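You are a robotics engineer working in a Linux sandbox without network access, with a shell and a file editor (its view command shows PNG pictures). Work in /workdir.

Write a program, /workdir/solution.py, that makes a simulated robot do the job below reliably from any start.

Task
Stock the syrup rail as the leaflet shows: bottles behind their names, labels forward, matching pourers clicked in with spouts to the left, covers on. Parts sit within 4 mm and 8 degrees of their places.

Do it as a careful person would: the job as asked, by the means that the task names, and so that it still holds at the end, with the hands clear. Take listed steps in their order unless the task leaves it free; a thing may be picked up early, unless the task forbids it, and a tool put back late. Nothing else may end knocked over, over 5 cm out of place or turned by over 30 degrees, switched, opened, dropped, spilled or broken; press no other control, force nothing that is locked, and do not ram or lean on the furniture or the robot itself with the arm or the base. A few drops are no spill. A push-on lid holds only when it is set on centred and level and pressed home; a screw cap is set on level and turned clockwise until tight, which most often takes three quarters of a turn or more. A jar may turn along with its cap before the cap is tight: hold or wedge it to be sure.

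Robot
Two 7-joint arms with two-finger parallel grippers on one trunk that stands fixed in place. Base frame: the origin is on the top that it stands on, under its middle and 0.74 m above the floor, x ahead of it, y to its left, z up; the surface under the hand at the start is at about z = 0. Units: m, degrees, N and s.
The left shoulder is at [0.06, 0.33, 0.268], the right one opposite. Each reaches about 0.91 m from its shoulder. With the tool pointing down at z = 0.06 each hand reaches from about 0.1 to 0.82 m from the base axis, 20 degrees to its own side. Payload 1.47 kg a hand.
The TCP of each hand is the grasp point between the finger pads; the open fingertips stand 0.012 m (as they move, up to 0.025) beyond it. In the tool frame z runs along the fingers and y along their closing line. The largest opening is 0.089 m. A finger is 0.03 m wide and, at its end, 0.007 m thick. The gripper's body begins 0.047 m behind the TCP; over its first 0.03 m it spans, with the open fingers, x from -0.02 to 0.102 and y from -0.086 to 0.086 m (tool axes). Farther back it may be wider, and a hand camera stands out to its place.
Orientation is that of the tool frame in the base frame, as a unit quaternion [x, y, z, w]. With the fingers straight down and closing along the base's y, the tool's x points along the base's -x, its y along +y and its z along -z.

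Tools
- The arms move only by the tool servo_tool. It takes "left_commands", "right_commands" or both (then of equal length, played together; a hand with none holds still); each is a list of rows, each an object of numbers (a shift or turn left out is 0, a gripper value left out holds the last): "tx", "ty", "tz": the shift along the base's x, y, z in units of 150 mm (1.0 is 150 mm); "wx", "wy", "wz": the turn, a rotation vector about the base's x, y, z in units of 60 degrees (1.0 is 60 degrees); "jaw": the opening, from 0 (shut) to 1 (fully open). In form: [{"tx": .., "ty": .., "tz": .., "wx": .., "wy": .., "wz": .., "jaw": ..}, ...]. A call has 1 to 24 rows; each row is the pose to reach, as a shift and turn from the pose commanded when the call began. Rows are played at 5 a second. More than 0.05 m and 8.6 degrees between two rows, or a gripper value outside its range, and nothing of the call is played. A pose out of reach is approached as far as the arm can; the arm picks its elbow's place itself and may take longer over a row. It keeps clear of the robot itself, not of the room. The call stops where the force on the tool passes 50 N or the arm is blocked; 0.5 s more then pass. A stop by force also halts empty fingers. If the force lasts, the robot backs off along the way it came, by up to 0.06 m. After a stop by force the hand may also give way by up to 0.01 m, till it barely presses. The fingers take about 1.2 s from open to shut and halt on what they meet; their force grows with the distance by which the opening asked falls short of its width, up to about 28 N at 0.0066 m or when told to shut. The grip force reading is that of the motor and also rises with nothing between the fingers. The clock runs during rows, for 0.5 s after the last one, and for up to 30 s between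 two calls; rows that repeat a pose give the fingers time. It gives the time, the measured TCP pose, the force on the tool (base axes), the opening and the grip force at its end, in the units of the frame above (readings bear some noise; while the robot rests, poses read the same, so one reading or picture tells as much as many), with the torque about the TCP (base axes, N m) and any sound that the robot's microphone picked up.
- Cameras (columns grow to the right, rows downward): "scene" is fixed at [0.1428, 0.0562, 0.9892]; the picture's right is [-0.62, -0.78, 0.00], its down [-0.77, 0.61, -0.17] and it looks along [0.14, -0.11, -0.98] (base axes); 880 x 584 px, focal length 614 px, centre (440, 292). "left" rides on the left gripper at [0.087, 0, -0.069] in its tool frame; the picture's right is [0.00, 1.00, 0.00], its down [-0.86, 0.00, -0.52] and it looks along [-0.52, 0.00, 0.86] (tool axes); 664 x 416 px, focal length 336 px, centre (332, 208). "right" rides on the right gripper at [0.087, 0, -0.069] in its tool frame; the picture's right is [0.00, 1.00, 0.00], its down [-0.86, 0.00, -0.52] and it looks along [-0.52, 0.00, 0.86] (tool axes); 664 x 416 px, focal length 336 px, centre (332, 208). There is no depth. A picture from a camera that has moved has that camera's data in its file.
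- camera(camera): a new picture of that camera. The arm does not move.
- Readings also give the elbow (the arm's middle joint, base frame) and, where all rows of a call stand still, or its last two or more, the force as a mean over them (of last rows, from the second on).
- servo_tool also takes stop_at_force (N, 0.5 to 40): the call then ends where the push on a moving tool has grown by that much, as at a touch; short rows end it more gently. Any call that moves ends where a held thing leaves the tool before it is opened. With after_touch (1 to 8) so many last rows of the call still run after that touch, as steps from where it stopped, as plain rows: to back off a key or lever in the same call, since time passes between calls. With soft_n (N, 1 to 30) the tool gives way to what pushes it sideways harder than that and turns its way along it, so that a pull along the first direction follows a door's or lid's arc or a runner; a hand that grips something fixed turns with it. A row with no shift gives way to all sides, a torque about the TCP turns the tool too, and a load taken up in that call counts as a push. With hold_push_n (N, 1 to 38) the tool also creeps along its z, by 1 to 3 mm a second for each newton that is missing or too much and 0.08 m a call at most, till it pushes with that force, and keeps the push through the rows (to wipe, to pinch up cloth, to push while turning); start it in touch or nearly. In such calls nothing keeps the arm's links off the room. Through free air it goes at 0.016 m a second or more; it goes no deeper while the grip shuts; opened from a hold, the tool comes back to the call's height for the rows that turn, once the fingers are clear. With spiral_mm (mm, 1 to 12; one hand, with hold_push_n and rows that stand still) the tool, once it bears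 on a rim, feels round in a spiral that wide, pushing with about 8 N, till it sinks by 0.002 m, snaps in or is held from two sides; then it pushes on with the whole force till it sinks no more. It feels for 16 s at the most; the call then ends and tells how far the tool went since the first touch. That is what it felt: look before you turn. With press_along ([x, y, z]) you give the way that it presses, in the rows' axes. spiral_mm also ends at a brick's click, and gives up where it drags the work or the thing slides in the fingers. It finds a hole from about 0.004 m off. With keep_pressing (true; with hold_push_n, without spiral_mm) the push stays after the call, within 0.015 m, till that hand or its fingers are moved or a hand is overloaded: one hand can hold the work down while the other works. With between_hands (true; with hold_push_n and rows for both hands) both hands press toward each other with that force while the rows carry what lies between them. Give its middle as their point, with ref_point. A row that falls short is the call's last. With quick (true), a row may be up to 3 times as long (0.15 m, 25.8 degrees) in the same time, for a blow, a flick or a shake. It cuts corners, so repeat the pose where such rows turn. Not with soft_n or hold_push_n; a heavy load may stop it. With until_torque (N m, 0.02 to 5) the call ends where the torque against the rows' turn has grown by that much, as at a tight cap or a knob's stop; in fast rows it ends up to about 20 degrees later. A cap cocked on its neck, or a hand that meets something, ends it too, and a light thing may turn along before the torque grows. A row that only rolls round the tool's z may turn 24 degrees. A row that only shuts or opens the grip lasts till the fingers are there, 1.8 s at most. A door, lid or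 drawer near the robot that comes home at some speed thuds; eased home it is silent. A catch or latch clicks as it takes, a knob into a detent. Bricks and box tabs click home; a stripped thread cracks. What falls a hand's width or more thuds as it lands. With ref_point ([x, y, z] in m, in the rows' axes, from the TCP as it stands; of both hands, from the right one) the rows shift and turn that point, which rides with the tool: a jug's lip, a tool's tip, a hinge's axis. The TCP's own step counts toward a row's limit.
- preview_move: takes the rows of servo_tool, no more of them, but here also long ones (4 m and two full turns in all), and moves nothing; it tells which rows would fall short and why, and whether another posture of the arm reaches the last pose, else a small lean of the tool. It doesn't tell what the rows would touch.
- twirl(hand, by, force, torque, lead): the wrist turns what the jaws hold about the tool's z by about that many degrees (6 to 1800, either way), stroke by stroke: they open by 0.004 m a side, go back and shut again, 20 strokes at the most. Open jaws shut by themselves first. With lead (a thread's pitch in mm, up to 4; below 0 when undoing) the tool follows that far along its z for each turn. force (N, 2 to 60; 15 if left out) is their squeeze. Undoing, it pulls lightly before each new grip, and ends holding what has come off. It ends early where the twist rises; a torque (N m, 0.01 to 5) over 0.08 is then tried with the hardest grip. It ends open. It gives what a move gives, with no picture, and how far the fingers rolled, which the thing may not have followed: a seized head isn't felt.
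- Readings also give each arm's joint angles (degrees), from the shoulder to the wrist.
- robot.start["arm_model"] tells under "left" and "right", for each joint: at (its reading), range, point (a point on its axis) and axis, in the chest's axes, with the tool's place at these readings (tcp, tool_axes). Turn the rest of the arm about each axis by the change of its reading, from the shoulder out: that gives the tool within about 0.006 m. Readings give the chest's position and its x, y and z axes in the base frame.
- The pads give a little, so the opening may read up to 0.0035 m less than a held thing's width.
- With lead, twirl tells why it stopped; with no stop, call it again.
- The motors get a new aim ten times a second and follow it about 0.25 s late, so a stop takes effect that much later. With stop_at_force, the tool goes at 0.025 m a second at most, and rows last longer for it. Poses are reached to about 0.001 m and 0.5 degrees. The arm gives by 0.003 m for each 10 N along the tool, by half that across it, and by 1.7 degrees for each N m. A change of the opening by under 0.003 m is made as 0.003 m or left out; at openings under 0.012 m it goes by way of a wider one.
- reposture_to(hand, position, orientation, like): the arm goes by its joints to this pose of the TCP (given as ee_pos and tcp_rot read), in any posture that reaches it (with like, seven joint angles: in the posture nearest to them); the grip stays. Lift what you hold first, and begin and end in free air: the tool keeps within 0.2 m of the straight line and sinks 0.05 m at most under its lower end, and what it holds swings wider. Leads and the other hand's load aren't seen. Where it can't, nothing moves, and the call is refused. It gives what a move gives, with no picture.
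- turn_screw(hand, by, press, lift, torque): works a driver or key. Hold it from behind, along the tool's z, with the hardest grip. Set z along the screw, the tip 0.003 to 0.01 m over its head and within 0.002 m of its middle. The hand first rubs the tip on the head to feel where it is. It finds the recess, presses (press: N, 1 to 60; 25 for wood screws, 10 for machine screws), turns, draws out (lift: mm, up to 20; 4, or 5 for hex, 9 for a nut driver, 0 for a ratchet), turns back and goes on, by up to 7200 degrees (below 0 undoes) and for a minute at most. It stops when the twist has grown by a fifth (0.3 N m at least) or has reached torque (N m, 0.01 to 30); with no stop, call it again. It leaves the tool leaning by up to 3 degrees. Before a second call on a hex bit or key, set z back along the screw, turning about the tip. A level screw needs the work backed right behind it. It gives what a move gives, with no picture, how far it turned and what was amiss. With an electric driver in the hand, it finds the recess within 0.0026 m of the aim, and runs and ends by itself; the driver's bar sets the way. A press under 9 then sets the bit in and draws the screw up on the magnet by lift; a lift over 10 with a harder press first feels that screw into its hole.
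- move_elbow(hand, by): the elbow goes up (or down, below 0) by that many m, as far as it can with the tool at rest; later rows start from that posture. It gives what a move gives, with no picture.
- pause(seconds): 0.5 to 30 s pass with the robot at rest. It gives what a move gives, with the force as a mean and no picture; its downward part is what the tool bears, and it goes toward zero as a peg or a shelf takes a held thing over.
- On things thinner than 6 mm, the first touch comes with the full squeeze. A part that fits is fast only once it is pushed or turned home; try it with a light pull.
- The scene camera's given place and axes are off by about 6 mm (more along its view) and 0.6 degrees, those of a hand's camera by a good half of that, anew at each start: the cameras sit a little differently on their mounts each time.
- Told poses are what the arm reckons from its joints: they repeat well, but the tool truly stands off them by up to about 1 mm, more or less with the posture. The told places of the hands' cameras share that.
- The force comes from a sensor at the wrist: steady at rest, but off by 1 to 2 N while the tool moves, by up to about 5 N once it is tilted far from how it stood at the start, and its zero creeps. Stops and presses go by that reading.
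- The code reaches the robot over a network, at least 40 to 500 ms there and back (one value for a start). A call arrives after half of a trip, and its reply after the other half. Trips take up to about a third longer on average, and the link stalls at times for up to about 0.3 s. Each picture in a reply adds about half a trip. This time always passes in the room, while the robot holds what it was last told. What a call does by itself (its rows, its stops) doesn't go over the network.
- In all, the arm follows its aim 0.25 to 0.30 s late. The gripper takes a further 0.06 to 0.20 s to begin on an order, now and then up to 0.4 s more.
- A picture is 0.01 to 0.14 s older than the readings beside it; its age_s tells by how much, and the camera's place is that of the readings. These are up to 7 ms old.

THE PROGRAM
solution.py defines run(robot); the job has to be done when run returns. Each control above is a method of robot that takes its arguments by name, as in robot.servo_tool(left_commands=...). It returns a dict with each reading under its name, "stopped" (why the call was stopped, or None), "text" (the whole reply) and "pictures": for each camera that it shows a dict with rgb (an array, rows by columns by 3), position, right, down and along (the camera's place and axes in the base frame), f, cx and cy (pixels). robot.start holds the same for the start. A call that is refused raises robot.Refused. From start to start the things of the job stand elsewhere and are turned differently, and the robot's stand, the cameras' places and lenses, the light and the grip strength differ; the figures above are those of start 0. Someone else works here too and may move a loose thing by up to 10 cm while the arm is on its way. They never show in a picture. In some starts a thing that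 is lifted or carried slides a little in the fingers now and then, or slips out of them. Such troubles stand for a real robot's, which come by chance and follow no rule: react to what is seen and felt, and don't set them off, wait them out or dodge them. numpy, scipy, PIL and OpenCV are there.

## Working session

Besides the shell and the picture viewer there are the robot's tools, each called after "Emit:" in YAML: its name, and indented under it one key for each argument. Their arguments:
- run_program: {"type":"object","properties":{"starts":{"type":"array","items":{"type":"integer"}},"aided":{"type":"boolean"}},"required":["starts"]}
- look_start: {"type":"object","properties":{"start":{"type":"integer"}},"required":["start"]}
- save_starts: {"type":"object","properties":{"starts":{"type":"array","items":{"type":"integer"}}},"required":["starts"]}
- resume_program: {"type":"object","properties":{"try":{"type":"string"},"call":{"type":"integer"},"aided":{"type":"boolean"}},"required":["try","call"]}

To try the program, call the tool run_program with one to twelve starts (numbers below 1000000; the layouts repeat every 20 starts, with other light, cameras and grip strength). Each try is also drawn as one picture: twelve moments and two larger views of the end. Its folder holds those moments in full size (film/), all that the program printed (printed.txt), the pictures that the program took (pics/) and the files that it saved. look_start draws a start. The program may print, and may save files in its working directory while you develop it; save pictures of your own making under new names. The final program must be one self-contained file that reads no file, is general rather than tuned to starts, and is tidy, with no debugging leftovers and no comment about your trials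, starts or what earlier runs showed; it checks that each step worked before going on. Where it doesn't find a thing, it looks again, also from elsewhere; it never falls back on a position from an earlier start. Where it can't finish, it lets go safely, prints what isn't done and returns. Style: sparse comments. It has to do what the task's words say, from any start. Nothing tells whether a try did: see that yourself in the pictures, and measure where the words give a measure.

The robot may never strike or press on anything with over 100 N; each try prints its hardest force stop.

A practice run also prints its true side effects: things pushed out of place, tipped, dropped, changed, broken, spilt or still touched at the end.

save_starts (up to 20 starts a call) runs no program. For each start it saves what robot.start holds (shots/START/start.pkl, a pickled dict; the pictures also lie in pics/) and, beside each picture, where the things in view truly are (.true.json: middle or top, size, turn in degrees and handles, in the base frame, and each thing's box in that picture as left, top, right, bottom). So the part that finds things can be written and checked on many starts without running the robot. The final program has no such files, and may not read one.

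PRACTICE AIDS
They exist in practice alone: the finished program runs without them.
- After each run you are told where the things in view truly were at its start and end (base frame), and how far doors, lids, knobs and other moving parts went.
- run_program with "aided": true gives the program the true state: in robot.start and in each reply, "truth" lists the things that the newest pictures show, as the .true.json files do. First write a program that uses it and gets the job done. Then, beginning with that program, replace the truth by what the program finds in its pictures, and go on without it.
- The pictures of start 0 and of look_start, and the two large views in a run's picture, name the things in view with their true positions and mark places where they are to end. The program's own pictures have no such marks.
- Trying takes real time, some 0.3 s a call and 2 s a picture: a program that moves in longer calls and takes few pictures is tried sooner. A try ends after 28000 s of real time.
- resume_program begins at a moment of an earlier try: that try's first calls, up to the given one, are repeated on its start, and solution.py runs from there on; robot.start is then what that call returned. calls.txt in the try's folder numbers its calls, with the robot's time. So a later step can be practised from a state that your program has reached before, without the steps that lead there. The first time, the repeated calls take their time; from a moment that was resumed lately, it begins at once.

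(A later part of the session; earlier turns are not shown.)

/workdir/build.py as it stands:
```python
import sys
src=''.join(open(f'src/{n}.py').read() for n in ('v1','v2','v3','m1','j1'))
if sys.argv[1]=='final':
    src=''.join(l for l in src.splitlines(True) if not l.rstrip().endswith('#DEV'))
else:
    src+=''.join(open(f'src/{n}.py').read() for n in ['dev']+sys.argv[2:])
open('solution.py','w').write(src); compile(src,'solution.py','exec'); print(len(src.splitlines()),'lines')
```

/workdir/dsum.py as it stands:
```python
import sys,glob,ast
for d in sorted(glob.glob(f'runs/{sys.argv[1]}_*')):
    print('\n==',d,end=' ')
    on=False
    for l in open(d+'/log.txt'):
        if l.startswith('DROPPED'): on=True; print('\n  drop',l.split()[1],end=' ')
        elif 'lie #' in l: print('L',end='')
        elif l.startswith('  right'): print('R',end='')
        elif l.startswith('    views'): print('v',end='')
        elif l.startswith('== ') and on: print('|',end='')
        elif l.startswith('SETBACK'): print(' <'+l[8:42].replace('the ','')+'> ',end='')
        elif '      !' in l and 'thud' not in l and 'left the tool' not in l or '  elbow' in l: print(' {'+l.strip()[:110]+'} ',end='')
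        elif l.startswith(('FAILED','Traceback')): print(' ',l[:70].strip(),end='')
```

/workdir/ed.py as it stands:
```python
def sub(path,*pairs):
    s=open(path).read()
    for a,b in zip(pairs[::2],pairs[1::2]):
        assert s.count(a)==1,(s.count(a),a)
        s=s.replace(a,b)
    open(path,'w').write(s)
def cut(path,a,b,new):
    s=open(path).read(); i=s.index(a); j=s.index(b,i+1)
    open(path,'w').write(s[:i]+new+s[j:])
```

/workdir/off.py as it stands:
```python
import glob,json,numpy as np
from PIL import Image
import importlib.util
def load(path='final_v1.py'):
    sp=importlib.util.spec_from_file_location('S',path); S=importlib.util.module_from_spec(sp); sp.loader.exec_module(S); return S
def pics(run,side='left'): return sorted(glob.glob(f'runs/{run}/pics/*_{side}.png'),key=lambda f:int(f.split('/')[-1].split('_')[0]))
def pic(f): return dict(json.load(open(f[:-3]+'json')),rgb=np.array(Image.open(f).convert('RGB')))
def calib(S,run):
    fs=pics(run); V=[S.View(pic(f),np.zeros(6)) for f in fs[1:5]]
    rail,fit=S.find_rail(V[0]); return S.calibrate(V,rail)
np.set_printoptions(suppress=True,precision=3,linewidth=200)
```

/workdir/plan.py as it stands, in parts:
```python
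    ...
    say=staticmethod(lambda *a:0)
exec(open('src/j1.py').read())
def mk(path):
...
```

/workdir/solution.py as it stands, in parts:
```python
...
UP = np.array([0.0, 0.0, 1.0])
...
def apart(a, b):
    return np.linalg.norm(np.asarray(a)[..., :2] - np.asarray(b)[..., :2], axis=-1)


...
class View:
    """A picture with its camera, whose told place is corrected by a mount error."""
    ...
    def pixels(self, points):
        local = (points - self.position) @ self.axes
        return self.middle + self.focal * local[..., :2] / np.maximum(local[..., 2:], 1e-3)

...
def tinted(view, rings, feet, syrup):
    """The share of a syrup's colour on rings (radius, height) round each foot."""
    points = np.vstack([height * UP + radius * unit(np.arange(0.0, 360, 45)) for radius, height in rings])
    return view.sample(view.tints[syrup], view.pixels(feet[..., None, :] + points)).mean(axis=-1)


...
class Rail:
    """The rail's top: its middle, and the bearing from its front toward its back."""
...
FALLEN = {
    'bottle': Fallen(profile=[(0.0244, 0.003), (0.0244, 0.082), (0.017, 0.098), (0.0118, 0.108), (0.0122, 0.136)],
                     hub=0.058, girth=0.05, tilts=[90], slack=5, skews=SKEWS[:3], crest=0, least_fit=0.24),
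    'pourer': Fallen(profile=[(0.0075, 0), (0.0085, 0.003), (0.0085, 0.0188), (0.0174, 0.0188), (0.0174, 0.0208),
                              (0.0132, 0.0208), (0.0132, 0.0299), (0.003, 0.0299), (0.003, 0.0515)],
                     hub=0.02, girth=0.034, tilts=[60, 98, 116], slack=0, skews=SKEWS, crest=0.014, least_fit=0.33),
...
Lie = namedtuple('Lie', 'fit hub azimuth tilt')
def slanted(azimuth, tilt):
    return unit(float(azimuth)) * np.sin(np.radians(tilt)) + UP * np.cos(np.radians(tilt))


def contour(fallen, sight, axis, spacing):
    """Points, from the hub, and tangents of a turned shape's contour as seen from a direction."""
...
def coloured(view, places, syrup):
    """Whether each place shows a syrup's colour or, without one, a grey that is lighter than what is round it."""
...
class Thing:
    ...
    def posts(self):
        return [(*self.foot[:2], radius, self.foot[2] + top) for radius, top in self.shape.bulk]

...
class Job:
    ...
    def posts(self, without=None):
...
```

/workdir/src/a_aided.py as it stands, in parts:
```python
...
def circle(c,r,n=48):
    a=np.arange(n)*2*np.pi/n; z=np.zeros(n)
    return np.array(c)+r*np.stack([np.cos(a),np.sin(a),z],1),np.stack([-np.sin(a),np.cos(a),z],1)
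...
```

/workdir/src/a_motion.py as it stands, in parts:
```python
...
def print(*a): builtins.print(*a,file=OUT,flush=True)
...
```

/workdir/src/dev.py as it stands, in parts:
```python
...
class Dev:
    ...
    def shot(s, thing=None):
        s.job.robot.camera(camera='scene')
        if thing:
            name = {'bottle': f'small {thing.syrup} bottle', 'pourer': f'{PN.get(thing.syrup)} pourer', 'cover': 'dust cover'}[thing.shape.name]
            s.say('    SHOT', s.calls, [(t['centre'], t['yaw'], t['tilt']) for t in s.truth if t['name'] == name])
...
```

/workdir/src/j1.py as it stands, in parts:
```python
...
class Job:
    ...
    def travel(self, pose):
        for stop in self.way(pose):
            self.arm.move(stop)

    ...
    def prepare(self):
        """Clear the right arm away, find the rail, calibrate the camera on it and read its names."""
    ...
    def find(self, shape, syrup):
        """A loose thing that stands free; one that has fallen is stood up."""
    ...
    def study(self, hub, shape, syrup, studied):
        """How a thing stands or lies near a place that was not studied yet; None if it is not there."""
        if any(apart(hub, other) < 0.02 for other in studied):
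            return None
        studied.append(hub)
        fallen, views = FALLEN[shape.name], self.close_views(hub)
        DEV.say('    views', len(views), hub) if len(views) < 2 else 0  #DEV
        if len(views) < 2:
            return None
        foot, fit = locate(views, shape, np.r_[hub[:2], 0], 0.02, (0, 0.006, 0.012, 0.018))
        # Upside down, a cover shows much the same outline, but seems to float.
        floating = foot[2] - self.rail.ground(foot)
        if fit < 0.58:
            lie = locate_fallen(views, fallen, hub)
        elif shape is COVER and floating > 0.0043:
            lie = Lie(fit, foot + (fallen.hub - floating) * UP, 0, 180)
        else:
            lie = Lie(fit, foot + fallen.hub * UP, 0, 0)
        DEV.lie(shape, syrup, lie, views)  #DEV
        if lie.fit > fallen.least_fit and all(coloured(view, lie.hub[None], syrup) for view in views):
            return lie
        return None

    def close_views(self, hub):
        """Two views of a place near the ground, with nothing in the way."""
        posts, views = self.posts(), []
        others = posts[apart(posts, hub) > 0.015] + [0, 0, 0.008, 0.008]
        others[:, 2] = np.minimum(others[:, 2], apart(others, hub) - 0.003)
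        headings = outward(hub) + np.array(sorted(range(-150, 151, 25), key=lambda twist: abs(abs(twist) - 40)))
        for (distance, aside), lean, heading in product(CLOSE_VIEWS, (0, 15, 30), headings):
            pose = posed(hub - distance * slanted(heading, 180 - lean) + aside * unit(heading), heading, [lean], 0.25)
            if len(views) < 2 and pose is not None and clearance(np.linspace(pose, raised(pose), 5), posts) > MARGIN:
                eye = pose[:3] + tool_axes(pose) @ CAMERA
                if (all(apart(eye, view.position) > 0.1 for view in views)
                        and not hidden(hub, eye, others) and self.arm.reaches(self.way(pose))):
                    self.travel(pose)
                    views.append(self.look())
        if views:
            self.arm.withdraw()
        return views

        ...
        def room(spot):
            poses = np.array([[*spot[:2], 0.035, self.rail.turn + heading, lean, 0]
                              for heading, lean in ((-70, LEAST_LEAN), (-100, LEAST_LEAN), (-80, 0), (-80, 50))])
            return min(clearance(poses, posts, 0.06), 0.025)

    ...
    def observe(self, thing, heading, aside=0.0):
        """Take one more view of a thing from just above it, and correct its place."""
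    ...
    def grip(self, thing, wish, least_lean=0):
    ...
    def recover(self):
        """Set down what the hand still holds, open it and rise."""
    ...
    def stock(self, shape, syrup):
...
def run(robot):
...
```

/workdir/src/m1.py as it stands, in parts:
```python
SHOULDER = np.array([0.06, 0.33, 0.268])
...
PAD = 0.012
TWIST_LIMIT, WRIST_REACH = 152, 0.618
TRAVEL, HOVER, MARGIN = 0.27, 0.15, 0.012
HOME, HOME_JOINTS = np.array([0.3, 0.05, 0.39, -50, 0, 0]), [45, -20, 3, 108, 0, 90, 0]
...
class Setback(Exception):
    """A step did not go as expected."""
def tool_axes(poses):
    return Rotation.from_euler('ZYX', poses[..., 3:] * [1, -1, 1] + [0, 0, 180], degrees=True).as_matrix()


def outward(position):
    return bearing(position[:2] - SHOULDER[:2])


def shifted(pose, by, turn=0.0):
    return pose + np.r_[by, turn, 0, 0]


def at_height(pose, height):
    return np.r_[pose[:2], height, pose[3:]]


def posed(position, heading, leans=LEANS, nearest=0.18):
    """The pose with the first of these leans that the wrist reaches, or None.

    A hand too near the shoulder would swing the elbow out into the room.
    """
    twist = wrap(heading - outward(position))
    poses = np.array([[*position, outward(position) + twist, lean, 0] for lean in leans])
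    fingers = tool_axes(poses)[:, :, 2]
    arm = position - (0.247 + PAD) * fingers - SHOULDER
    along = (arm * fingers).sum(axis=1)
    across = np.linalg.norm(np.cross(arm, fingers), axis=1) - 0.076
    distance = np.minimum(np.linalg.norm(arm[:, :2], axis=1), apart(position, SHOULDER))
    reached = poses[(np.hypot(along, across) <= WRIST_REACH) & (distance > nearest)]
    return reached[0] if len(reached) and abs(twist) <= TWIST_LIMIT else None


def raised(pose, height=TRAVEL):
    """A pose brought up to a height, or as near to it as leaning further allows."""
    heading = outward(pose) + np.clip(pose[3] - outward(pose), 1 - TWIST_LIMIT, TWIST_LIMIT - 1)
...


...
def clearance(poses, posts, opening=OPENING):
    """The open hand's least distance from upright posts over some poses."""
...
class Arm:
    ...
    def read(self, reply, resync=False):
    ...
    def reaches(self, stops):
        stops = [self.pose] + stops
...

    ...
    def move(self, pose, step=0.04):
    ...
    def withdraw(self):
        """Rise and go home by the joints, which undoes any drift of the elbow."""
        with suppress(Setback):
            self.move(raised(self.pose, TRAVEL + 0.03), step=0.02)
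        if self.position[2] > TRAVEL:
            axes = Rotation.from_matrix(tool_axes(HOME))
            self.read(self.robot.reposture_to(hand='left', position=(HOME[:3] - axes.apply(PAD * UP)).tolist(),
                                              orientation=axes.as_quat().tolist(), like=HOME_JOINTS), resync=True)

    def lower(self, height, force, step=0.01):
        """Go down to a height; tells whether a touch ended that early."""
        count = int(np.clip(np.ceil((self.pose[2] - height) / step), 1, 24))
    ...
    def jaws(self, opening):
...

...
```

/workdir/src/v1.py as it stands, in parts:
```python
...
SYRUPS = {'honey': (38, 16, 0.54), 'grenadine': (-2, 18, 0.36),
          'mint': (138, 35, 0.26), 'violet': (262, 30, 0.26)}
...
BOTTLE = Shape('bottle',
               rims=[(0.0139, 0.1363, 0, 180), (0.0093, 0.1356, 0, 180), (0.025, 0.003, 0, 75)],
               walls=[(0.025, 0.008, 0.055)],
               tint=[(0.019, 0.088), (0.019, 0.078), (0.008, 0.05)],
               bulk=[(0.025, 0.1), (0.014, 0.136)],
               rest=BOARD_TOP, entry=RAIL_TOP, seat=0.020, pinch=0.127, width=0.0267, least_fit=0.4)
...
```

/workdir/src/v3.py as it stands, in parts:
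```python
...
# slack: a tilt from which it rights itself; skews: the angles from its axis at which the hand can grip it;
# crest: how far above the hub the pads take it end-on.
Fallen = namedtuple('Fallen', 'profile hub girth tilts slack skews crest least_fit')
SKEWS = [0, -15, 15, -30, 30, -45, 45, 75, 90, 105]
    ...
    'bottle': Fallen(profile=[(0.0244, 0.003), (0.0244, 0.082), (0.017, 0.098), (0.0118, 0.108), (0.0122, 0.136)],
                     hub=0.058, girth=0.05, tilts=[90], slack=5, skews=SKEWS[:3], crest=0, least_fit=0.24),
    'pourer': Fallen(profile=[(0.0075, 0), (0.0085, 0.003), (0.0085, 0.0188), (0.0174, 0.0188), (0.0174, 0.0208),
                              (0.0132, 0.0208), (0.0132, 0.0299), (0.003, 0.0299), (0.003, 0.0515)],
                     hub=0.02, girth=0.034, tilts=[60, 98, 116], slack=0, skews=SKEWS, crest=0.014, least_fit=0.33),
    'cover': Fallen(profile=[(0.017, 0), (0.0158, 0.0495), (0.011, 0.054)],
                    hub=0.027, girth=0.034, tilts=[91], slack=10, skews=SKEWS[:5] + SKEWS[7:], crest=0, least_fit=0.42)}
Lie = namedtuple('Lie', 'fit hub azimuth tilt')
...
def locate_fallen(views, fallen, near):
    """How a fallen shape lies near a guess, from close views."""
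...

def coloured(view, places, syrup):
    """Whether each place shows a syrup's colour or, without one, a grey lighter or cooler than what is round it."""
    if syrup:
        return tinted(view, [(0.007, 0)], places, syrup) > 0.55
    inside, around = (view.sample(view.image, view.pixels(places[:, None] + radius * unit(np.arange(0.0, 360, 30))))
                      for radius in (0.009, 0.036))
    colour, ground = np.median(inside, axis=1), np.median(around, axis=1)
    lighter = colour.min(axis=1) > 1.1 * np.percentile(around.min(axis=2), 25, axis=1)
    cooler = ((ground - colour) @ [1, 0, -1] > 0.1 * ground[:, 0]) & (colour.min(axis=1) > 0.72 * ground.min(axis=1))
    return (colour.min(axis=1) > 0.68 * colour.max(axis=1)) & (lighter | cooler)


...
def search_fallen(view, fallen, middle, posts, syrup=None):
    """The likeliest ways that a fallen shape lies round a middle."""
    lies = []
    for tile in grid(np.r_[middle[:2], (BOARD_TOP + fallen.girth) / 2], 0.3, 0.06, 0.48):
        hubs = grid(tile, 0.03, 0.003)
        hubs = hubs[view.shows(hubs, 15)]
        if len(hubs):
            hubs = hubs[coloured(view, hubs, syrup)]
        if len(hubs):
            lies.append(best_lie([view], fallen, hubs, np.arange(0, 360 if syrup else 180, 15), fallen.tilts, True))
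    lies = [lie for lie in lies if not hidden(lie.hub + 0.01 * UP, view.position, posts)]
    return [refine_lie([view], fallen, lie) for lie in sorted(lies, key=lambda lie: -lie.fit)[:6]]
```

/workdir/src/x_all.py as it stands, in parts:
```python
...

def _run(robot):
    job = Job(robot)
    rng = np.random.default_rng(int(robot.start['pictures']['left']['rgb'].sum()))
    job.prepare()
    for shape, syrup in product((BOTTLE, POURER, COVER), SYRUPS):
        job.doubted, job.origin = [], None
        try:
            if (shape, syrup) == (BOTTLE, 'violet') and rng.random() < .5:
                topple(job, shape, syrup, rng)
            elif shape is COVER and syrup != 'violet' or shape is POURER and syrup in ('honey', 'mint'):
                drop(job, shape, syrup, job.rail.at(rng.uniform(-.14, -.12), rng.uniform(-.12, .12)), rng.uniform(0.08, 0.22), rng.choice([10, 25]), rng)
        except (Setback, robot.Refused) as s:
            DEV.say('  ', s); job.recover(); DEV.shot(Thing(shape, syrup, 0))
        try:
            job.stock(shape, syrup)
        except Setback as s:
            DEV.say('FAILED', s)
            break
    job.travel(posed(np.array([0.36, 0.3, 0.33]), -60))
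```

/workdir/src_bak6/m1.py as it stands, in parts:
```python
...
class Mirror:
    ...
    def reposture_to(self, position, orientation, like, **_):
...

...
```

```bash
cd /workdir && python3 build.py final >/dev/null && cp solution.py cand_v2.py && cp final_v1.py solution.py && cat > t5.py <<'E'
import pickle,sys,cv2
from off import *
S=load('cand_v2.py'); F=S.FALLEN['bottle']
def studies(run,shape):
    D=pickle.load(open(f'runs/{run}/log.pkl','rb')); L=D['log']; P={}
    if not any(e['tag']=='lie' and e.get('shape')==shape for e in L): return
    for f in sorted(glob.glob(f'runs/{run}/pics/*_left.png'),key=lambda f:int(f.split('/')[-1].split('_')[0])): P.setdefault(tuple(np.round(json.load(open(f[:-3]+'json'))['position'],5)),f)
    for i,(a,b) in enumerate(zip(L,L[1:])):
        if a['tag']==b['tag']=='lie' and a['shape']==shape and a['lie'][0]==b['lie'][0] and b['truth'] and b.get('side','left')=='left':
            try: V=[S.View(pic(P[tuple(np.round(e['pic']['position'],5))]),D['mount']['left']) for e in (a,b)]
            except KeyError: continue
            yield i+2,V,S.Lie(*a['lie']),a['syrup'],a['truth']+b['truth'],D['bias']['left']
if __name__=='__main__':
    T=[]
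    for n,V,lie,syrup,truth,bias in list(studies('057_start2141','bottle'))[:3]:
        print(n,lie,[bool(S.coloured(v,lie.hub[None],syrup)[0]) for v in V],[S.tinted(v,[(.007,0)],lie.hub[None],syrup) for v in V])
        for v in V:
            im=v.image.astype(np.uint8).copy(); p,_=S.contour(F,v.position-lie.hub,S.slanted(*lie[2:]),.002)
            for x,y in v.pixels(lie.hub+p): cv2.circle(im,(int(x),int(y)),1,(255,255,0),-1)
            T.append(cv2.resize(im,(498,312)))
    Image.fromarray(np.hstack([np.vstack(T[k:k+2]) for k in (0,2,4)])).save('v/s.png')
E
python3 t5.py
```

```text
34 Lie(fit=np.float64(0.23584704354120462), hub=array([ 0.254, -0.008,  0.04 ]), azimuth=np.float64(150.76835971639076), tilt=90) [True, True] [array([1.], dtype=float32), array([0.909], dtype=float32)]
37 Lie(fit=np.float64(0.30533262869664385), hub=array([ 0.28 , -0.021,  0.035]), azimuth=np.float64(332.71726693873), tilt=90) [False, False] [array([0.], dtype=float32), array([0.497], dtype=float32)]
40 Lie(fit=np.float64(0.24391496976339455), hub=array([ 0.289, -0.026,  0.04 ]), azimuth=np.float64(333.8827397914564), tilt=90) [False, True] [array([0.5], dtype=float32), array([1.], dtype=float32)]
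```

View /workdir/v/s.png

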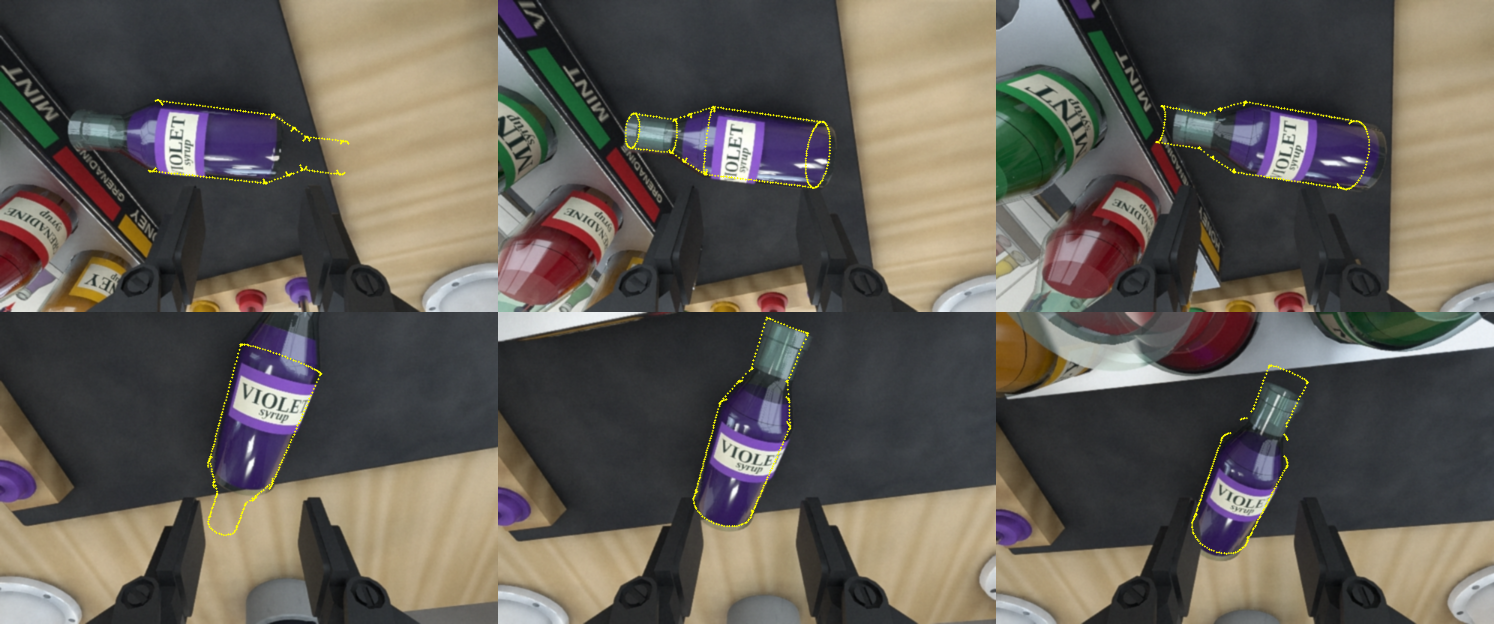

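```bash
cd /workdir && cat > e.py <<'E'
from ed import *
v='src/v3.py'
sub(v,'''# crest: how far above the hub the pads take it end-on.
Fallen = namedtuple('Fallen', 'profile hub girth tilts slack skews crest least_fit')''','''# crest: how far above the hub the pads take it end-on; patch: the radius of a ring round the hub, and the
# share of it that shows the syrup's colour at least.
Fallen = namedtuple('Fallen', 'profile hub girth tilts slack skews crest patch least_fit')''',
'''skews=SKEWS[:3], crest=0, least_fit=0.24),''','''skews=SKEWS[:3], crest=0,
                     patch=(0.021, 0.3), least_fit=0.26),''',
'''skews=SKEWS, crest=0.014, least_fit=0.33),''','''skews=SKEWS, crest=0.014,
                     patch=(0.007, 0.55), least_fit=0.33),''',
'''crest=0, least_fit=0.42)}''','''crest=0,
                    patch=None, least_fit=0.42)}''',
'def coloured(view, places, syrup):','def coloured(view, fallen, places, syrup):',
'return tinted(view, [(0.007, 0)], places, syrup) > 0.55','return tinted(view, [(fallen.patch[0], 0)], places, syrup) > fallen.patch[1]',
'hubs[coloured(view, hubs, syrup)]','hubs[coloured(view, fallen, hubs, syrup)]')
j='src/j1.py'
sub(j,'coloured(view, lie.hub[None], syrup)','coloured(view, fallen, lie.hub[None], syrup)',
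'''            if len(views) < 2 and pose is not None and clearance(np.linspace(pose, raised(pose), 5), posts) > MARGIN:
''','''            if len(views) == 2 or pose is None or pose[0] < 2 * SHOULDER[0]:
                continue
            if clearance(np.linspace(pose, raised(pose), 5), posts) > MARGIN:
''')
m='src/m1.py'
sub(m,'''    A hand too near the shoulder would swing the elbow out into the room.
''','''    A hand too near the shoulder would swing the elbow out into the room; one behind it would meet the trunk.
''','''    reached = poses[(np.hypot(along, across) <= WRIST_REACH) & (distance > nearest)]
''','''    reached = poses[(np.hypot(along, across) <= WRIST_REACH) & (distance > nearest) & (arm[:, 0] > 0)]
''','''            self.move(raised(self.pose, TRAVEL + 0.03), step=0.02)
        if self.position[2] > TRAVEL:
            axes = Rotation.from_matrix(tool_axes(HOME))
            self.read(self.robot.reposture_to(hand='left', position=(HOME[:3] - axes.apply(PAD * UP)).tolist(),
                                              orientation=axes.as_quat().tolist(), like=HOME_JOINTS), resync=True)
''','''            self.move(raised(self.pose, TRAVEL + 0.03), step=0.02)
            self.move(np.r_[max(self.pose[0], 0.2), self.pose[1:]])
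        if self.position[2] > TRAVEL:
            axes = Rotation.from_matrix(tool_axes(HOME))
            with suppress(self.robot.Refused):
                self.read(self.robot.reposture_to(hand='left', position=(HOME[:3] - axes.apply(PAD * UP)).tolist(),
                                                  orientation=axes.as_quat().tolist(), like=HOME_JOINTS), resync=True)
''')
E
python3 e.py; python3 build.py final >/dev/null && cp solution.py cand_v2.py && cp final_v1.py solution.py; cat > t6.py <<'E'
from t5 import *
from multiprocessing import Pool
def one(run):
    out=[]
    try: ST=list(studies(run,'bottle'))
    except Exception as e: return []
    for n,V,lie,syrup,truth,bias in ST:
        t=[t for t in truth if t['name']==f'small {syrup} bottle']
        if not t or abs(t[0]['tilt']-90)>8: continue
        c=np.array(t[0]['centre'])+bias
        err=lambda l: np.linalg.norm(l.hub+.01*S.slanted(*l[2:])-c)*1e3
        new=S.locate_fallen(V,F,lie.hub)
        out.append(f'{run[:3]} {syrup[:3]} was {lie.fit:.2f} e{err(lie):.0f} now {new.fit:.2f} e{err(new):.0f} ring '+str([round(float(S.tinted(v,[(.021,0)],new.hub[None],syrup)[0]),2) for v in V]))
    return out
with Pool(4) as p:
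    for o in p.map(one,[r.split('/')[1] for r in sorted(glob.glob('runs/0[3-5]*/log.pkl'))]):
        for l in o: print(l)
E
python3 t6.py
```

```text
033 vio was 0.33 e1 now 0.38 e3 ring [0.69, 0.73]
033 vio was 0.32 e2 now 0.37 e4 ring [0.86, 0.84]
033 vio was 0.24 e17 now 0.36 e1 ring [0.55, 0.9]
033 vio was 0.33 e2 now 0.41 e1 ring [0.76, 0.84]
033 vio was 0.26 e2 now 0.27 e5 ring [0.63, 0.87]
033 vio was 0.36 e2 now 0.43 e3 ring [0.88, 0.87]
033 vio was 0.35 e3 now 0.49 e2 ring [0.88, 0.68]
033 vio was 0.21 e2 now 0.44 e4 ring [1.0, 0.72]
033 vio was 0.34 e3 now 0.47 e2 ring [0.88, 0.67]
033 vio was 0.26 e2 now 0.44 e3 ring [1.0, 0.75]
033 vio was 0.35 e1 now 0.45 e1 ring [0.88, 0.68]
057 vio was 0.24 e49 now 0.25 e10 ring [0.5, 0.73]
057 vio was 0.31 e2 now 0.33 e3 ring [0.75, 0.61]
057 vio was 0.24 e11 now 0.34 e2 ring [0.62, 0.57]
057 vio was 0.24 e49 now 0.26 e9 ring [0.58, 0.7]
```

```bash
cd /workdir && sed -i 's/patch=(0.021, 0.3), least_fit=0.26/patch=(0.021, 0.35), least_fit=0.27/' src/v3.py && python3 build.py final >/dev/null && cp solution.py cand_v2.py && cp final_v1.py solution.py; cat > t7.py <<'E'
from t5 import *
run='057_start2141'
D=pickle.load(open(f'runs/{run}/log.pkl','rb')); L=D['log']; P={}
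for f in pics(run): P.setdefault(tuple(np.round(json.load(open(f[:-3]+'json'))['position'],5)),f)
st=pickle.load(open(f'runs/{run}/state_bottle_violet.pkl','rb')); SH=dict(bottle=S.BOTTLE,pourer=S.POURER,cover=S.COVER)
job=S.Job.__new__(S.Job); job.rail=S.Rail(*st['rail']); job.block=st['block']; job.held=None
job.things=[S.Thing(SH[a],b,c) for a,b,c in list(st['placed'].values())+st['things']]
for i,e in enumerate(L[29:46],30):
    if e['tag']=='survey':
        v=S.View(pic(P[tuple(np.round(e['pic']['position'],5))]),D['mount']['left'])
        ls=sorted(S.search_fallen(v,F,job.rail.middle,np.vstack([job.posts(),*job.block]),'violet'),key=lambda l:-l.fit)
        print(i,[(round(l.fit,2),round(S.apart(l.hub,[.28,-.021])*1e3),int(l.azimuth)) for l in ls[:4]])
E
python3 t7.py
```

```text
31 [(0.31, 23, 165), (0.25, 32, 353), (0.25, 31, 353), (0.21, 31, -4)]
32 [(0.6, 2, 334), (0.6, 3, 334), (0.39, 39, 150), (0.29, 52, 240)]
35 [(0.45, 6, 330), (0.43, 4, 334), (0.3, 34, 150), (0.22, 57, 94)]
38 [(0.65, 3, 334), (0.64, 5, 334), (0.41, 37, 150), (0.32, 33, 165)]
41 [(0.65, 4, 334), (0.63, 4, 334), (0.47, 30, 150), (0.29, 45, 322)]
42 [(0.59, 2, 334), (0.37, 20, 165), (0.31, 28, 172), (0.31, 28, 172)]
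43 [(0.58, 6, 334), (0.57, 7, 334), (0.47, 202, 0), (0.38, 29, 146)]
44 [(0.49, 1, 334), (0.45, 21, 161), (0.27, 30, 165), (0.25, 146, 94)]
```

```bash
cd /workdir && python3 - <<'E'
s=open('src/x_all.py').read(); s=s[:s.index('def _run')]
open('src/x_b2.py','w').write(s+'''def _run(robot):
    job = Job(robot)
    rng = np.random.default_rng(int(robot.start['pictures']['left']['rgb'].sum()))
    job.prepare()
    shape, test = BOTTLE, rng.choice(list(SYRUPS)[:3])
    for syrup in SYRUPS:
        job.doubted, job.origin = [], None
        try:
            if syrup in (test, 'violet'):
                thing = job.find(shape, syrup)
                job.target = thing
                job.observe(thing, job.arm.pose[3]); job.observe(thing, outward(thing.foot))
                job.grip(thing, outward(thing.foot))
                job.held, job.origin = thing, job.arm.pose
                job.arm.move(shifted(job.arm.pose, 0.02 * UP), step=0.0125)
                for _ in range(200):
                    pose = job.arm.pose + [0, 0, 0, rng.uniform(-50, 50), rng.choice([-22, 22]), 0]
                    if clearance(np.linspace(job.arm.pose, pose, 8), job.posts(thing), .08) > .01 and job.arm.reaches([pose]): break
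                job.arm.move(np.r_[pose[:4], job.arm.pose[4:]]); job.arm.move(pose)
                job.arm.jaws(0.08); job.arm.move(at_height(job.arm.pose, .24)); job.arm.jaws(0)
                DEV.say('DROPPED bottle')
                raise Setback('test drop')
        except (Setback, robot.Refused) as s:
            DEV.say('  ', s); job.recover(); DEV.shot(Thing(shape, syrup, 0))
        try:
            job.stock(shape, syrup)
        except Setback as s:
            DEV.say('FAILED', s)
            break
    job.travel(posed(np.array([0.36, 0.3, 0.33]), -60))
''')
E
python3 build.py dev x_b2
```

```text
1608 lines
```

Emit:
run_program:
  starts: [2161,2162,2164,2166,2169,2175]
  aided: true

```text
start 2161: the program ran to its end; ended at 250 s after 211 calls; force stops 0; side effects: none; picture: runs/058_start2161/film.png
truly, at the start (base frame, m): small honey bottle middle [0.253, -0.097, 0.08], turned -50.0 degrees; dust cover middle [0.303, -0.321, 0.039], turned -123.0 degrees; small grenadine bottle middle [0.261, -0.18, 0.08], turned -115.0 degrees; dust cover middle [0.322, -0.251, 0.039], turned -90.0 degrees; small mint bottle middle [0.261, 0.07, 0.08], turned -75.0 degrees; dust cover middle [0.38, -0.315, 0.039], turned -90.0 degrees; small violet bottle middle [0.251, -0.013, 0.08], turned -140.0 degrees; dust cover middle [0.392, -0.251, 0.039], turned -90.0 degrees; yellow pourer middle [0.374, 0.18, 0.051], turned -20.0 degrees; red pourer middle [0.316, 0.18, 0.051], turned 110.0 degrees; green pourer middle [0.432, 0.18, 0.051], turned -150.0 degrees; purple pourer middle [0.258, 0.18, 0.051], turned 40.0 degrees; syrup rail middle [0.4, -0.055, 0.037], turned -90.0 degrees; black prep board middle [0.355, -0.055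, 0.006], turned -90.0 degrees; syrup leaflet middle [0.625, -0.055, 0.133], turned -90.0 degrees; pourer block middle [0.345, 0.18, 0.023], turned -90.0 degrees
truly, at the end (base frame, m): small honey bottle middle [0.4, 0.049, 0.088], turned -91.0 degrees; dust cover middle [0.303, -0.321, 0.039], turned -124.0 degrees; small grenadine bottle middle [0.4, -0.021, 0.088], turned -91.0 degrees; dust cover middle [0.322, -0.251, 0.039], turned -90.0 degrees; small mint bottle middle [0.4, -0.09, 0.088], turned -91.0 degrees; dust cover middle [0.38, -0.315, 0.039], turned -90.0 degrees; small violet bottle middle [0.4, -0.16, 0.088], turned -91.0 degrees; dust cover middle [0.392, -0.251, 0.039], turned -90.0 degrees; yellow pourer middle [0.374, 0.18, 0.051], turned -20.0 degrees; red pourer middle [0.316, 0.18, 0.051], turned 110.0 degrees; green pourer middle [0.432, 0.18, 0.051], turned -150.0 degrees; purple pourer middle [0.258, 0.18, 0.051], turned 40.0 degrees; pourer block middle [0.345, 0.18, 0.023], turned -90.0 degrees

start 2162: the program ran to its end; ended at 288 s after 212 calls; force stops 0; side effects: none; picture: runs/058_start2162/film.png
truly, at the start (base frame, m): small mint bottle middle [0.231, 0.023, 0.08], turned 43.0 degrees; dust cover middle [0.322, -0.382, 0.039], turned -57.0 degrees; small violet bottle middle [0.201, -0.063, 0.08], turned -140.0 degrees; dust cover middle [0.342, -0.301, 0.039], turned -90.0 degrees; yellow pourer middle [0.324, 0.13, 0.051], turned -20.0 degrees; red pourer middle [0.266, 0.13, 0.051], turned 110.0 degrees; green pourer middle [0.382, 0.13, 0.051], turned -150.0 degrees; purple pourer middle [0.208, 0.13, 0.051], turned 40.0 degrees; syrup leaflet middle [0.575, -0.105, 0.133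], turned -90.0 degrees; syrup rail middle [0.35, -0.105, 0.037], turned -90.0 degrees; black prep board middle [0.305, -0.105, 0.006], turned -90.0 degrees; pourer block middle [0.295, 0.13, 0.023], turned -90.0 degrees
truly, at the end (base frame, m): small honey bottle middle [0.35, -0.001, 0.088], turned -90.0 degrees; dust cover middle [0.259, -0.381, 0.039], turned -52.0 degrees; small grenadine bottle middle [0.349, -0.07, 0.088], turned -92.0 degrees; dust cover middle [0.272, -0.301, 0.039], turned -90.0 degrees; small mint bottle middle [0.349, -0.139, 0.088], turned -89.0 degrees; dust cover middle [0.322, -0.382, 0.039], turned -57.0 degrees; small violet bottle middle [0.349, -0.211, 0.088], turned -89.0 degrees; dust cover middle [0.342, -0.301, 0.039], turned -90.0 degrees; yellow pourer middle [0.324, 0.13, 0.051], turned -20.0 degrees; red pourer middle [0.266, 0.13, 0.051], turned 110.0 degrees; green pourer middle [0.382, 0.13, 0.051], turned -150.0 degrees; purple pourer middle [0.208, 0.13, 0.051], turned 40.0 degrees; pourer block middle [0.295, 0.13, 0.023], turned -90.0 degrees

start 2164: the program ran to its end; ended at 366 s after 285 calls; force stops 0; side effects: none; picture: runs/058_start2164/film.png
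truly, at the start (base frame, m): small honey bottle middle [0.253, -0.147, 0.08], turned -50.0 degrees; dust cover middle [0.31, -0.365, 0.039], turned -90.0 degrees; small grenadine bottle middle [0.261, -0.23, 0.08], turned -115.0 degrees; dust cover middle [0.322, -0.301, 0.039], turned -90.0 degrees; small mint bottle middle [0.261, 0.02, 0.08], turned -75.0 degrees; dust cover middle [0.38, -0.365, 0.039], turned -90.0 degrees; small violet bottle middle [0.251, -0.063, 0.08], turned -140.0 degrees; dust cover middle [0.392, -0.301, 0.039], turned -90.0 degrees; yellow pourer middle [0.374, 0.13, 0.051], turned -20.0 degrees; red pourer middle [0.316, 0.13, 0.051], turned 110.0 degrees; green pourer middle [0.432, 0.13, 0.051], turned -150.0 degrees; purple pourer middle [0.258, 0.13, 0.051], turned 40.0 degrees; syrup leaflet middle [0.625, -0.105, 0.133], turned -90.0 degrees; syrup rail middle [0.4, -0.105, 0.037], turned -90.0 degrees; pourer block middle [0.345, 0.13, 0.023], turned -90.0 degrees; black prep board middle [0.355, -0.105, 0.006], turned -90.0 degrees
truly, at the end (base frame, m): small honey bottle middle [0.4, -0.001, 0.088], turned -90.0 degrees; dust cover middle [0.31, -0.365, 0.039], turned -90.0 degrees; small grenadine bottle middle [0.399, -0.07, 0.088], turned -91.0 degrees; dust cover middle [0.322, -0.301, 0.039], turned -90.0 degrees; small mint bottle middle [0.399, -0.14, 0.088], turned -90.0 degrees; dust cover middle [0.38, -0.365, 0.039], turned -90.0 degrees; small violet bottle middle [0.399, -0.209, 0.088], turned -90.0 degrees; dust cover middle [0.392, -0.301, 0.039], turned -90.0 degrees; yellow pourer middle [0.374, 0.13, 0.051], turned -20.0 degrees; red pourer middle [0.316, 0.13, 0.051], turned 110.0 degrees; green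 pourer middle [0.432, 0.13, 0.051], turned -150.0 degrees; purple pourer middle [0.258, 0.13, 0.051], turned 40.0 degrees; pourer block middle [0.345, 0.13, 0.023], turned -90.0 degrees

start 2166: the program ran to its end; ended at 462 s after 307 calls; force stops 0; side effects: none; picture: runs/058_start2166/film.png
truly, at the start (base frame, m): small honey bottle middle [0.203, -0.147, 0.08], turned -50.0 degrees; dust cover middle [0.26, -0.365, 0.039], turned -90.0 degrees; small grenadine bottle middle [0.194, -0.232, 0.08], turned -124.0 degrees; dust cover middle [0.272, -0.301, 0.039], turned -90.0 degrees; small mint bottle middle [0.211, 0.02, 0.08], turned -75.0 degrees; dust cover middle [0.33, -0.365, 0.039], turned -90.0 degrees; small violet bottle middle [0.201, -0.063, 0.08], turned -140.0 degrees; dust cover middle [0.342, -0.301, 0.039], turned -90.0 degrees; yellow pourer middle [0.324, 0.13, 0.051], turned -20.0 degrees; red pourer middle [0.266, 0.13, 0.051], turned 110.0 degrees; green pourer middle [0.382, 0.13, 0.051], turned -150.0 degrees; purple pourer middle [0.208, 0.13, 0.051], turned 40.0 degrees; syrup leaflet middle [0.575, -0.105, 0.133], turned -90.0 degrees; syrup rail middle [0.35, -0.105, 0.037], turned -90.0 degrees; black prep board middle [0.305, -0.105, 0.006], turned -90.0 degrees; pourer block middle [0.295, 0.13, 0.023], turned -90.0 degrees
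truly, at the end (base frame, m): small honey bottle middle [0.349, -0.001, 0.088], turned -91.0 degrees; dust cover middle [0.26, -0.365, 0.039], turned -90.0 degrees; small grenadine bottle middle [0.35, -0.071, 0.088], turned -91.0 degrees; dust cover middle [0.272, -0.301, 0.039], turned -90.0 degrees; small mint bottle middle [0.35, -0.14, 0.088], turned -92.0 degrees; dust cover middle [0.33, -0.365, 0.039], turned -90.0 degrees; small violet bottle middle [0.351, -0.211, 0.088], turned -91.0 degrees; dust cover middle [0.342, -0.301, 0.039], turned -90.0 degrees; yellow pourer middle [0.324, 0.13, 0.051], turned -20.0 degrees; red pourer middle [0.266, 0.13, 0.051], turned 110.0 degrees; green pourer middle [0.382, 0.13, 0.051], turned -150.0 degrees; purple pourer middle [0.208, 0.13, 0.051], turned 40.0 degrees; pourer block middle [0.295, 0.13, 0.023], turned -90.0 degrees

start 2169: the program ran to its end; ended at 271 s after 226 calls; force stops 0; side effects: none; picture: runs/058_start2169/film.png
truly, at the start (base frame, m): small honey bottle middle [0.203, -0.147, 0.08], turned -50.0 degrees; dust cover middle [0.26, -0.365, 0.039], turned -90.0 degrees; small grenadine bottle middle [0.222, -0.233, 0.08], turned -177.0 degrees; dust cover middle [0.272, -0.301, 0.039], turned -90.0 degrees; small mint bottle middle [0.211, 0.02, 0.08], turned -75.0 degrees; dust cover middle [0.33, -0.365, 0.039], turned -90.0 degrees; small violet bottle middle [0.201, -0.063, 0.08], turned -140.0 degrees; dust cover middle [0.342, -0.301, 0.039], turned -90.0 degrees; yellow pourer middle [0.324, 0.13, 0.051], turned -20.0 degrees; red pourer middle [0.266, 0.13, 0.051], turned 110.0 degrees; green pourer middle [0.382, 0.13, 0.051], turned -150.0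 degrees; purple pourer middle [0.208, 0.13, 0.051], turned 40.0 degrees; syrup leaflet middle [0.575, -0.105, 0.133], turned -90.0 degrees; syrup rail middle [0.35, -0.105, 0.037], turned -90.0 degrees; pourer block middle [0.295, 0.13, 0.023], turned -90.0 degrees; black prep board middle [0.305, -0.105, 0.006], turned -90.0 degrees
truly, at the end (base frame, m): small honey bottle middle [0.35, 0.0, 0.088], turned -89.0 degrees; dust cover middle [0.26, -0.365, 0.039], turned -90.0 degrees; small grenadine bottle middle [0.35, -0.071, 0.088], turned -92.0 degrees; dust cover middle [0.272, -0.301, 0.039], turned -90.0 degrees; small mint bottle middle [0.351, -0.141, 0.088], turned -90.0 degrees; dust cover middle [0.33, -0.365, 0.039], turned -90.0 degrees; small violet bottle middle [0.351, -0.211, 0.088], turned -91.0 degrees; dust cover middle [0.342, -0.301, 0.039], turned -90.0 degrees; yellow pourer middle [0.324, 0.13, 0.051], turned -20.0 degrees; red pourer middle [0.266, 0.13, 0.051], turned 110.0 degrees; green pourer middle [0.382, 0.13, 0.051], turned -150.0 degrees; purple pourer middle [0.208, 0.13, 0.051], turned 40.0 degrees; pourer block middle [0.295, 0.13, 0.023], turned -90.0 degrees

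start 2175: the program ran to its end; ended at 1335 s after 822 calls; force stops 0; side effects: syrup mint is still touched; picture: runs/058_start2175/film.png
truly, at the start (base frame, m): small honey bottle middle [0.203, -0.147, 0.08], turned -50.0 degrees; dust cover middle [0.26, -0.365, 0.039], turned -90.0 degrees; small grenadine bottle middle [0.211, -0.23, 0.08], turned -115.0 degrees; dust cover middle [0.272, -0.301, 0.039], turned -90.0 degrees; small mint bottle middle [0.211, 0.02, 0.08], turned -75.0 degrees; dust cover middle [0.33, -0.365, 0.039], turned -90.0 degrees; small violet bottle middle [0.201, -0.063, 0.08], turned -140.0 degrees; dust cover middle [0.342, -0.301, 0.039], turned -90.0 degrees; yellow pourer middle [0.324, 0.13, 0.051], turned -20.0 degrees; red pourer middle [0.266, 0.13, 0.051], turned 110.0 degrees; green pourer middle [0.382, 0.13, 0.051], turned -150.0 degrees; purple pourer middle [0.208, 0.13, 0.051], turned 40.0 degrees; pourer block middle [0.295, 0.13, 0.023], turned -90.0 degrees; syrup rail middle [0.35, -0.105, 0.037], turned -90.0 degrees; syrup leaflet middle [0.575, -0.105, 0.133], turned -90.0 degrees; black prep board middle [0.305, -0.105, 0.006], turned -90.0 degrees
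truly, at the end (base frame, m): small honey bottle middle [0.349, 0.001, 0.088], turned -82.0 degrees; dust cover middle [0.279, -0.475, 0.017], turned 95.0 degrees; small grenadine bottle middle [0.216, -0.195, 0.037], turned -145.0 degrees; dust cover middle [0.308, -0.277, 0.029], turned -65.0 degrees; small mint bottle middle [0.119, 0.007, 0.032], turned -89.0 degrees; dust cover middle [0.33, -0.365, 0.039], turned -90.0 degrees; small violet bottle middle [0.048, -0.087, 0.025], turned 151.0 degrees; dust cover middle [0.342, -0.301, 0.039], turned -91.0 degrees; yellow pourer middle [0.323, 0.135, 0.051], turned -22.0 degrees; red pourer middle [0.267, 0.137, 0.051], turned 105.0 degrees; green pourer middle [0.38, 0.13, 0.051], turned -171.0 degrees; purple pourer middle [0.207, 0.141, 0.051], turned 33.0 degrees; pourer block middle [0.295, 0.135, 0.023], turned -93.0 degrees
```

```bash
cd /workdir && cp final_v1.py solution.py; python3 dsum.py 058; echo; grep -h -A2 "DROPPED" runs/058*/log.txt | grep SHOT | cut -c1-90
```

```text
== runs/058_start2161 
  drop bottle |
  drop bottle |
== runs/058_start2162 
  drop bottle |
  drop bottle |
== runs/058_start2164 
  drop bottle ||
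  drop bottle |LRLR
== runs/058_start2166 
  drop bottle ||| {! 179 servo_tool ['the left tool went since the first touch: [0.0002, -0.0035, -0.0013]']}  <bottle did not go into its pla> 
  drop bottle |
== runs/058_start2169 
  drop bottle |
  drop bottle |
== runs/058_start2175 
  drop bottle |LR <fingers met something on w> LLLLLLLvLLLLLLLL <arm fell short width 0.0488 [ > LLLLLLLvLLLLLLLLLLLLLL <bottle was not found within re> LLLLLvvvLLLLLL <stopped in row 19 (left hand): the>  <bottle is not where it was exp> LLLLLL <bottle is not where it was exp>  <arm fell short width 0.0464 [ >  <arm fell short width 0.0456 [ >   FAILED the arm fell short
    SHOT 113 [([0.298, 0.055, 0.08], -44.0, 0)]
    SHOT 174 [([0.214, 0.005, 0.08], -101.0, 0)]
    SHOT 115 [([0.259, -0.006, 0.08], 59.0, 0)]
    SHOT 175 [([0.219, -0.027, 0.08], 169.0, 0)]
    SHOT 79 [([0.275, -0.266, 0.08], -110.0, 0)]
    SHOT 188 [([0.127, -0.055, 0.025], -90.0, 90)]
    SHOT 44 [([0.188, -0.18, 0.08], -90.0, 0)]
    SHOT 256 [([0.207, -0.022, 0.08], -172.0, 0)]
    SHOT 114 [([0.231, -0.014, 0.08], -69.0, 0)]
    SHOT 189 [([0.212, -0.025, 0.08], 179.0, 0)]
    SHOT 80 [([0.196, -0.266, 0.08], -147.0, 0)]
```

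```bash
cd /workdir && sed -n '/DROPPED/,$p' runs/058_start2175/log.txt | grep -v "fallen? \[\]" | sed 's/array//g; s/  */ /g' | head -48 | cut -c1-175
```

```text
DROPPED bottle
 test drop
 SHOT 80 [([0.196, -0.266, 0.08], -147.0, 0)]
== bottle grenadine 102.6 call 80
 survey ['grenadine 0.84 e1', 'mint 0.49 e2', 'violet 0.65 e1']
 lie #19 c93 fit 0.80 [ 0.198 -0.266 0.071] az 0 tilt 0 true 0 err [ 0.396 -0.977 0.715]
 right [ 0.198 -0.266 0.077 -0. -5. 0. ] [ 0.231 -0.025 0.073 -104.722 -5. 0. ] 0.068 1 5
SETBACK the fingers met something on the way down width 0.0676 [ 0.199 -0.268 0.09 -0.345 -4.815 -0.014]
 survey ['mint 0.43 e1', 'violet 0.68 e1']
 fallen? [(0.46, ([ 0.041, -0.223])), (0.43, ([ 0.122, -0.187])), (0.43, ([ 0.125, -0.192])), (0.4, ([ 0.068, -0.16 ])), (0.4, ([ 0.142, -0.184])), (0.36, ([ 0.035, -0.127]))]
 lie #24 c121 fit 0.25 [ 0.034 -0.236 0.056] az -146 tilt 90 true 35 err [ -95.911 -80.573 -146.961]
 lie #26 c132 fit 0.25 [ 0.128 -0.186 0.026] az -10 tilt 90 true 50 err [-31.463 5.592 -79.411]
 lie #28 c143 fit 0.21 [ 0.072 -0.145 0.022] az 160 tilt 90 true 48 err [-110.405 43.279 -137.443]
 lie #30 c155 fit 0.27 [ 0.052 -0.118 0.022] az -21 tilt 90 true 78 err [ -64.422 -13.053 -183.857]
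 survey []
 fallen? [(0.5, ([ 0.161, -0.253])), (0.49, ([ 0.137, -0.294])), (0.5, ([ 0.161, -0.253])), (0.46, ([ 0.144, -0.327])), (0.45, ([ 0.217, -0.303])), (0.46, ([ 0.152, -0.475]))]
 lie #33 c178 fit 0.23 [ 0.148 -0.242 0.041] az -6 tilt 90 true 44 err [ -59.888 14.482 -117.987]
 lie #35 c189 fit 0.24 [ 0.141 -0.283 0.05 ] az -161 tilt 90 true 36 err [-106.154 -24.056 -108.095]
 lie #37 c199 fit 0.19 [ 0.159 -0.312 0.025] az 22 tilt 90 true 35 err [ -78.001 -13.206 -133.172]
 views 0 [ 0.152 -0.475 0.031]
 lie #39 c206 fit 0.20 [ 0.224 -0.321 0.022] az -19 tilt 90 true 35 err [-25.618 -1.646 -80.358]
 survey []
 fallen? [(0.57, ([0.12 , 0.002])), (0.56, ([ 0.208, -0.122])), (0.54, ([ 0.199, -0.124])), (0.52, ([0.14 , 0.006])), (0.45, ([ 0.202, -0.004])), (0.45, ([ 0.118, -0.022]))]
 lie #42 c220 fit 0.19 [ 0.128 -0.013 0.047] az 155 tilt 90 true 65 err [ -7.189 -18.403 -96.862]
 lie #44 c232 fit 0.19 [ 0.209 -0.11 0.022] az 85 tilt 90 true 47 err [ 12.603 26.98 -79.294]
 lie #46 c243 fit 0.23 [ 0.13 -0.005 0.039] az -131 tilt 90 true 47 err [ 0.324 -38.044 -62.341]
 lie #48 c254 fit 0.22 [ 0.133 -0.04 0.045] az 180 tilt 90 true 32 err [ -51.354 -12.739 -111.73 ]
 lie #50 c264 fit 0.25 [0.218 0.006 0.046] az -6 tilt 90 true 29 err [ -28.76 1.02 -109.255]
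 survey ['mint 0.70 e1']
 fallen? [(0.56, ([0.404, 0.257])), (0.52, ([0.272, 0.104])), (0.5, ([0.401, 0.084])), (0.54, ([0.397, 0.14 ])), (0.52, ([0.283, 0.024])), (0.53, ([0.395, 0.042]))]
 lie #53 c275 fit 0.23 [0.406 0.254 0.04 ] az -48 tilt 90 true 29 err [ 3.542 -14.565 -60.426]
 lie #55 c283 fit 0.22 [0.386 0.136 0.028] az 6 tilt 90 true 34 err [ -7.061 -4.496 -73.208]
SETBACK the arm fell short width 0.0488 [ 0.4 0.064 0.117 -90.212 15.435 0.356]
 survey ['mint 0.53 e2']
 fallen? [(0.55, ([ 0.05 , -0.142])), (0.5, ([ 0.184, -0.205])), (0.52, ([ 0.123, -0.173])), (0.47, ([ 0.199, -0.211])), (0.47, ([ 0.038, -0.136])), (0.45, ([ 0.152, -0.19 ]))
 lie #61 c307 fit 0.23 [ 0.062 -0.137 0.019] az 30 tilt 90 true 47 err [ -67.958 -49.652 -138.33 ]
 lie #63 c319 fit 0.21 [ 0.112 -0.185 0.022] az -132 tilt 90 true 47 err [-24.136 -25.752 -80.204]
 lie #65 c330 fit 0.25 [ 0.171 -0.215 0.035] az 49 tilt 90 true 47 err [-12.497 -8.778 -66.416]
 lie #67 c341 fit 0.23 [ 0.153 -0.198 0.039] az 160 tilt 90 true 47 err [-14.916 -10.892 -63.113]
 survey []
 fallen? [(0.5, ([ 0.161, -0.256])), (0.48, ([ 0.144, -0.289])), (0.46, ([ 0.218, -0.303])), (0.44, ([ 0.144, -0.33 ])), (0.42, ([ 0.201, -0.33 ])), (0.46, ([ 0.16 , -0.433]))
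 lie #70 c363 fit 0.22 [ 0.177 -0.244 0.055] az -3 tilt 90 true 47 err [ -32.525 16.305 -102.01 ]
 lie #72 c374 fit 0.21 [ 0.151 -0.284 0.015] az 19 tilt 90 true 47 err [ -86.397 -23.753 -141.118]
 lie #74 c381 fit 0.23 [ 0.232 -0.324 0.018] az 155 tilt 90 true 43 err [-37.562 3.768 -81.75 ]
 views 1 [ 0.16 -0.433 0.031]
 lie #77 c397 fit 0.27 [ 0.159 -0.328 0.027] az -165 tilt 90 true 28 err [ -95.02 -32.257 -125.818]
 lie #79 c408 fit 0.25 [ 0.206 -0.337 0.022] az -140 tilt 90 true 41 err [-33.07 -25.816 -86.181]
 survey []
```

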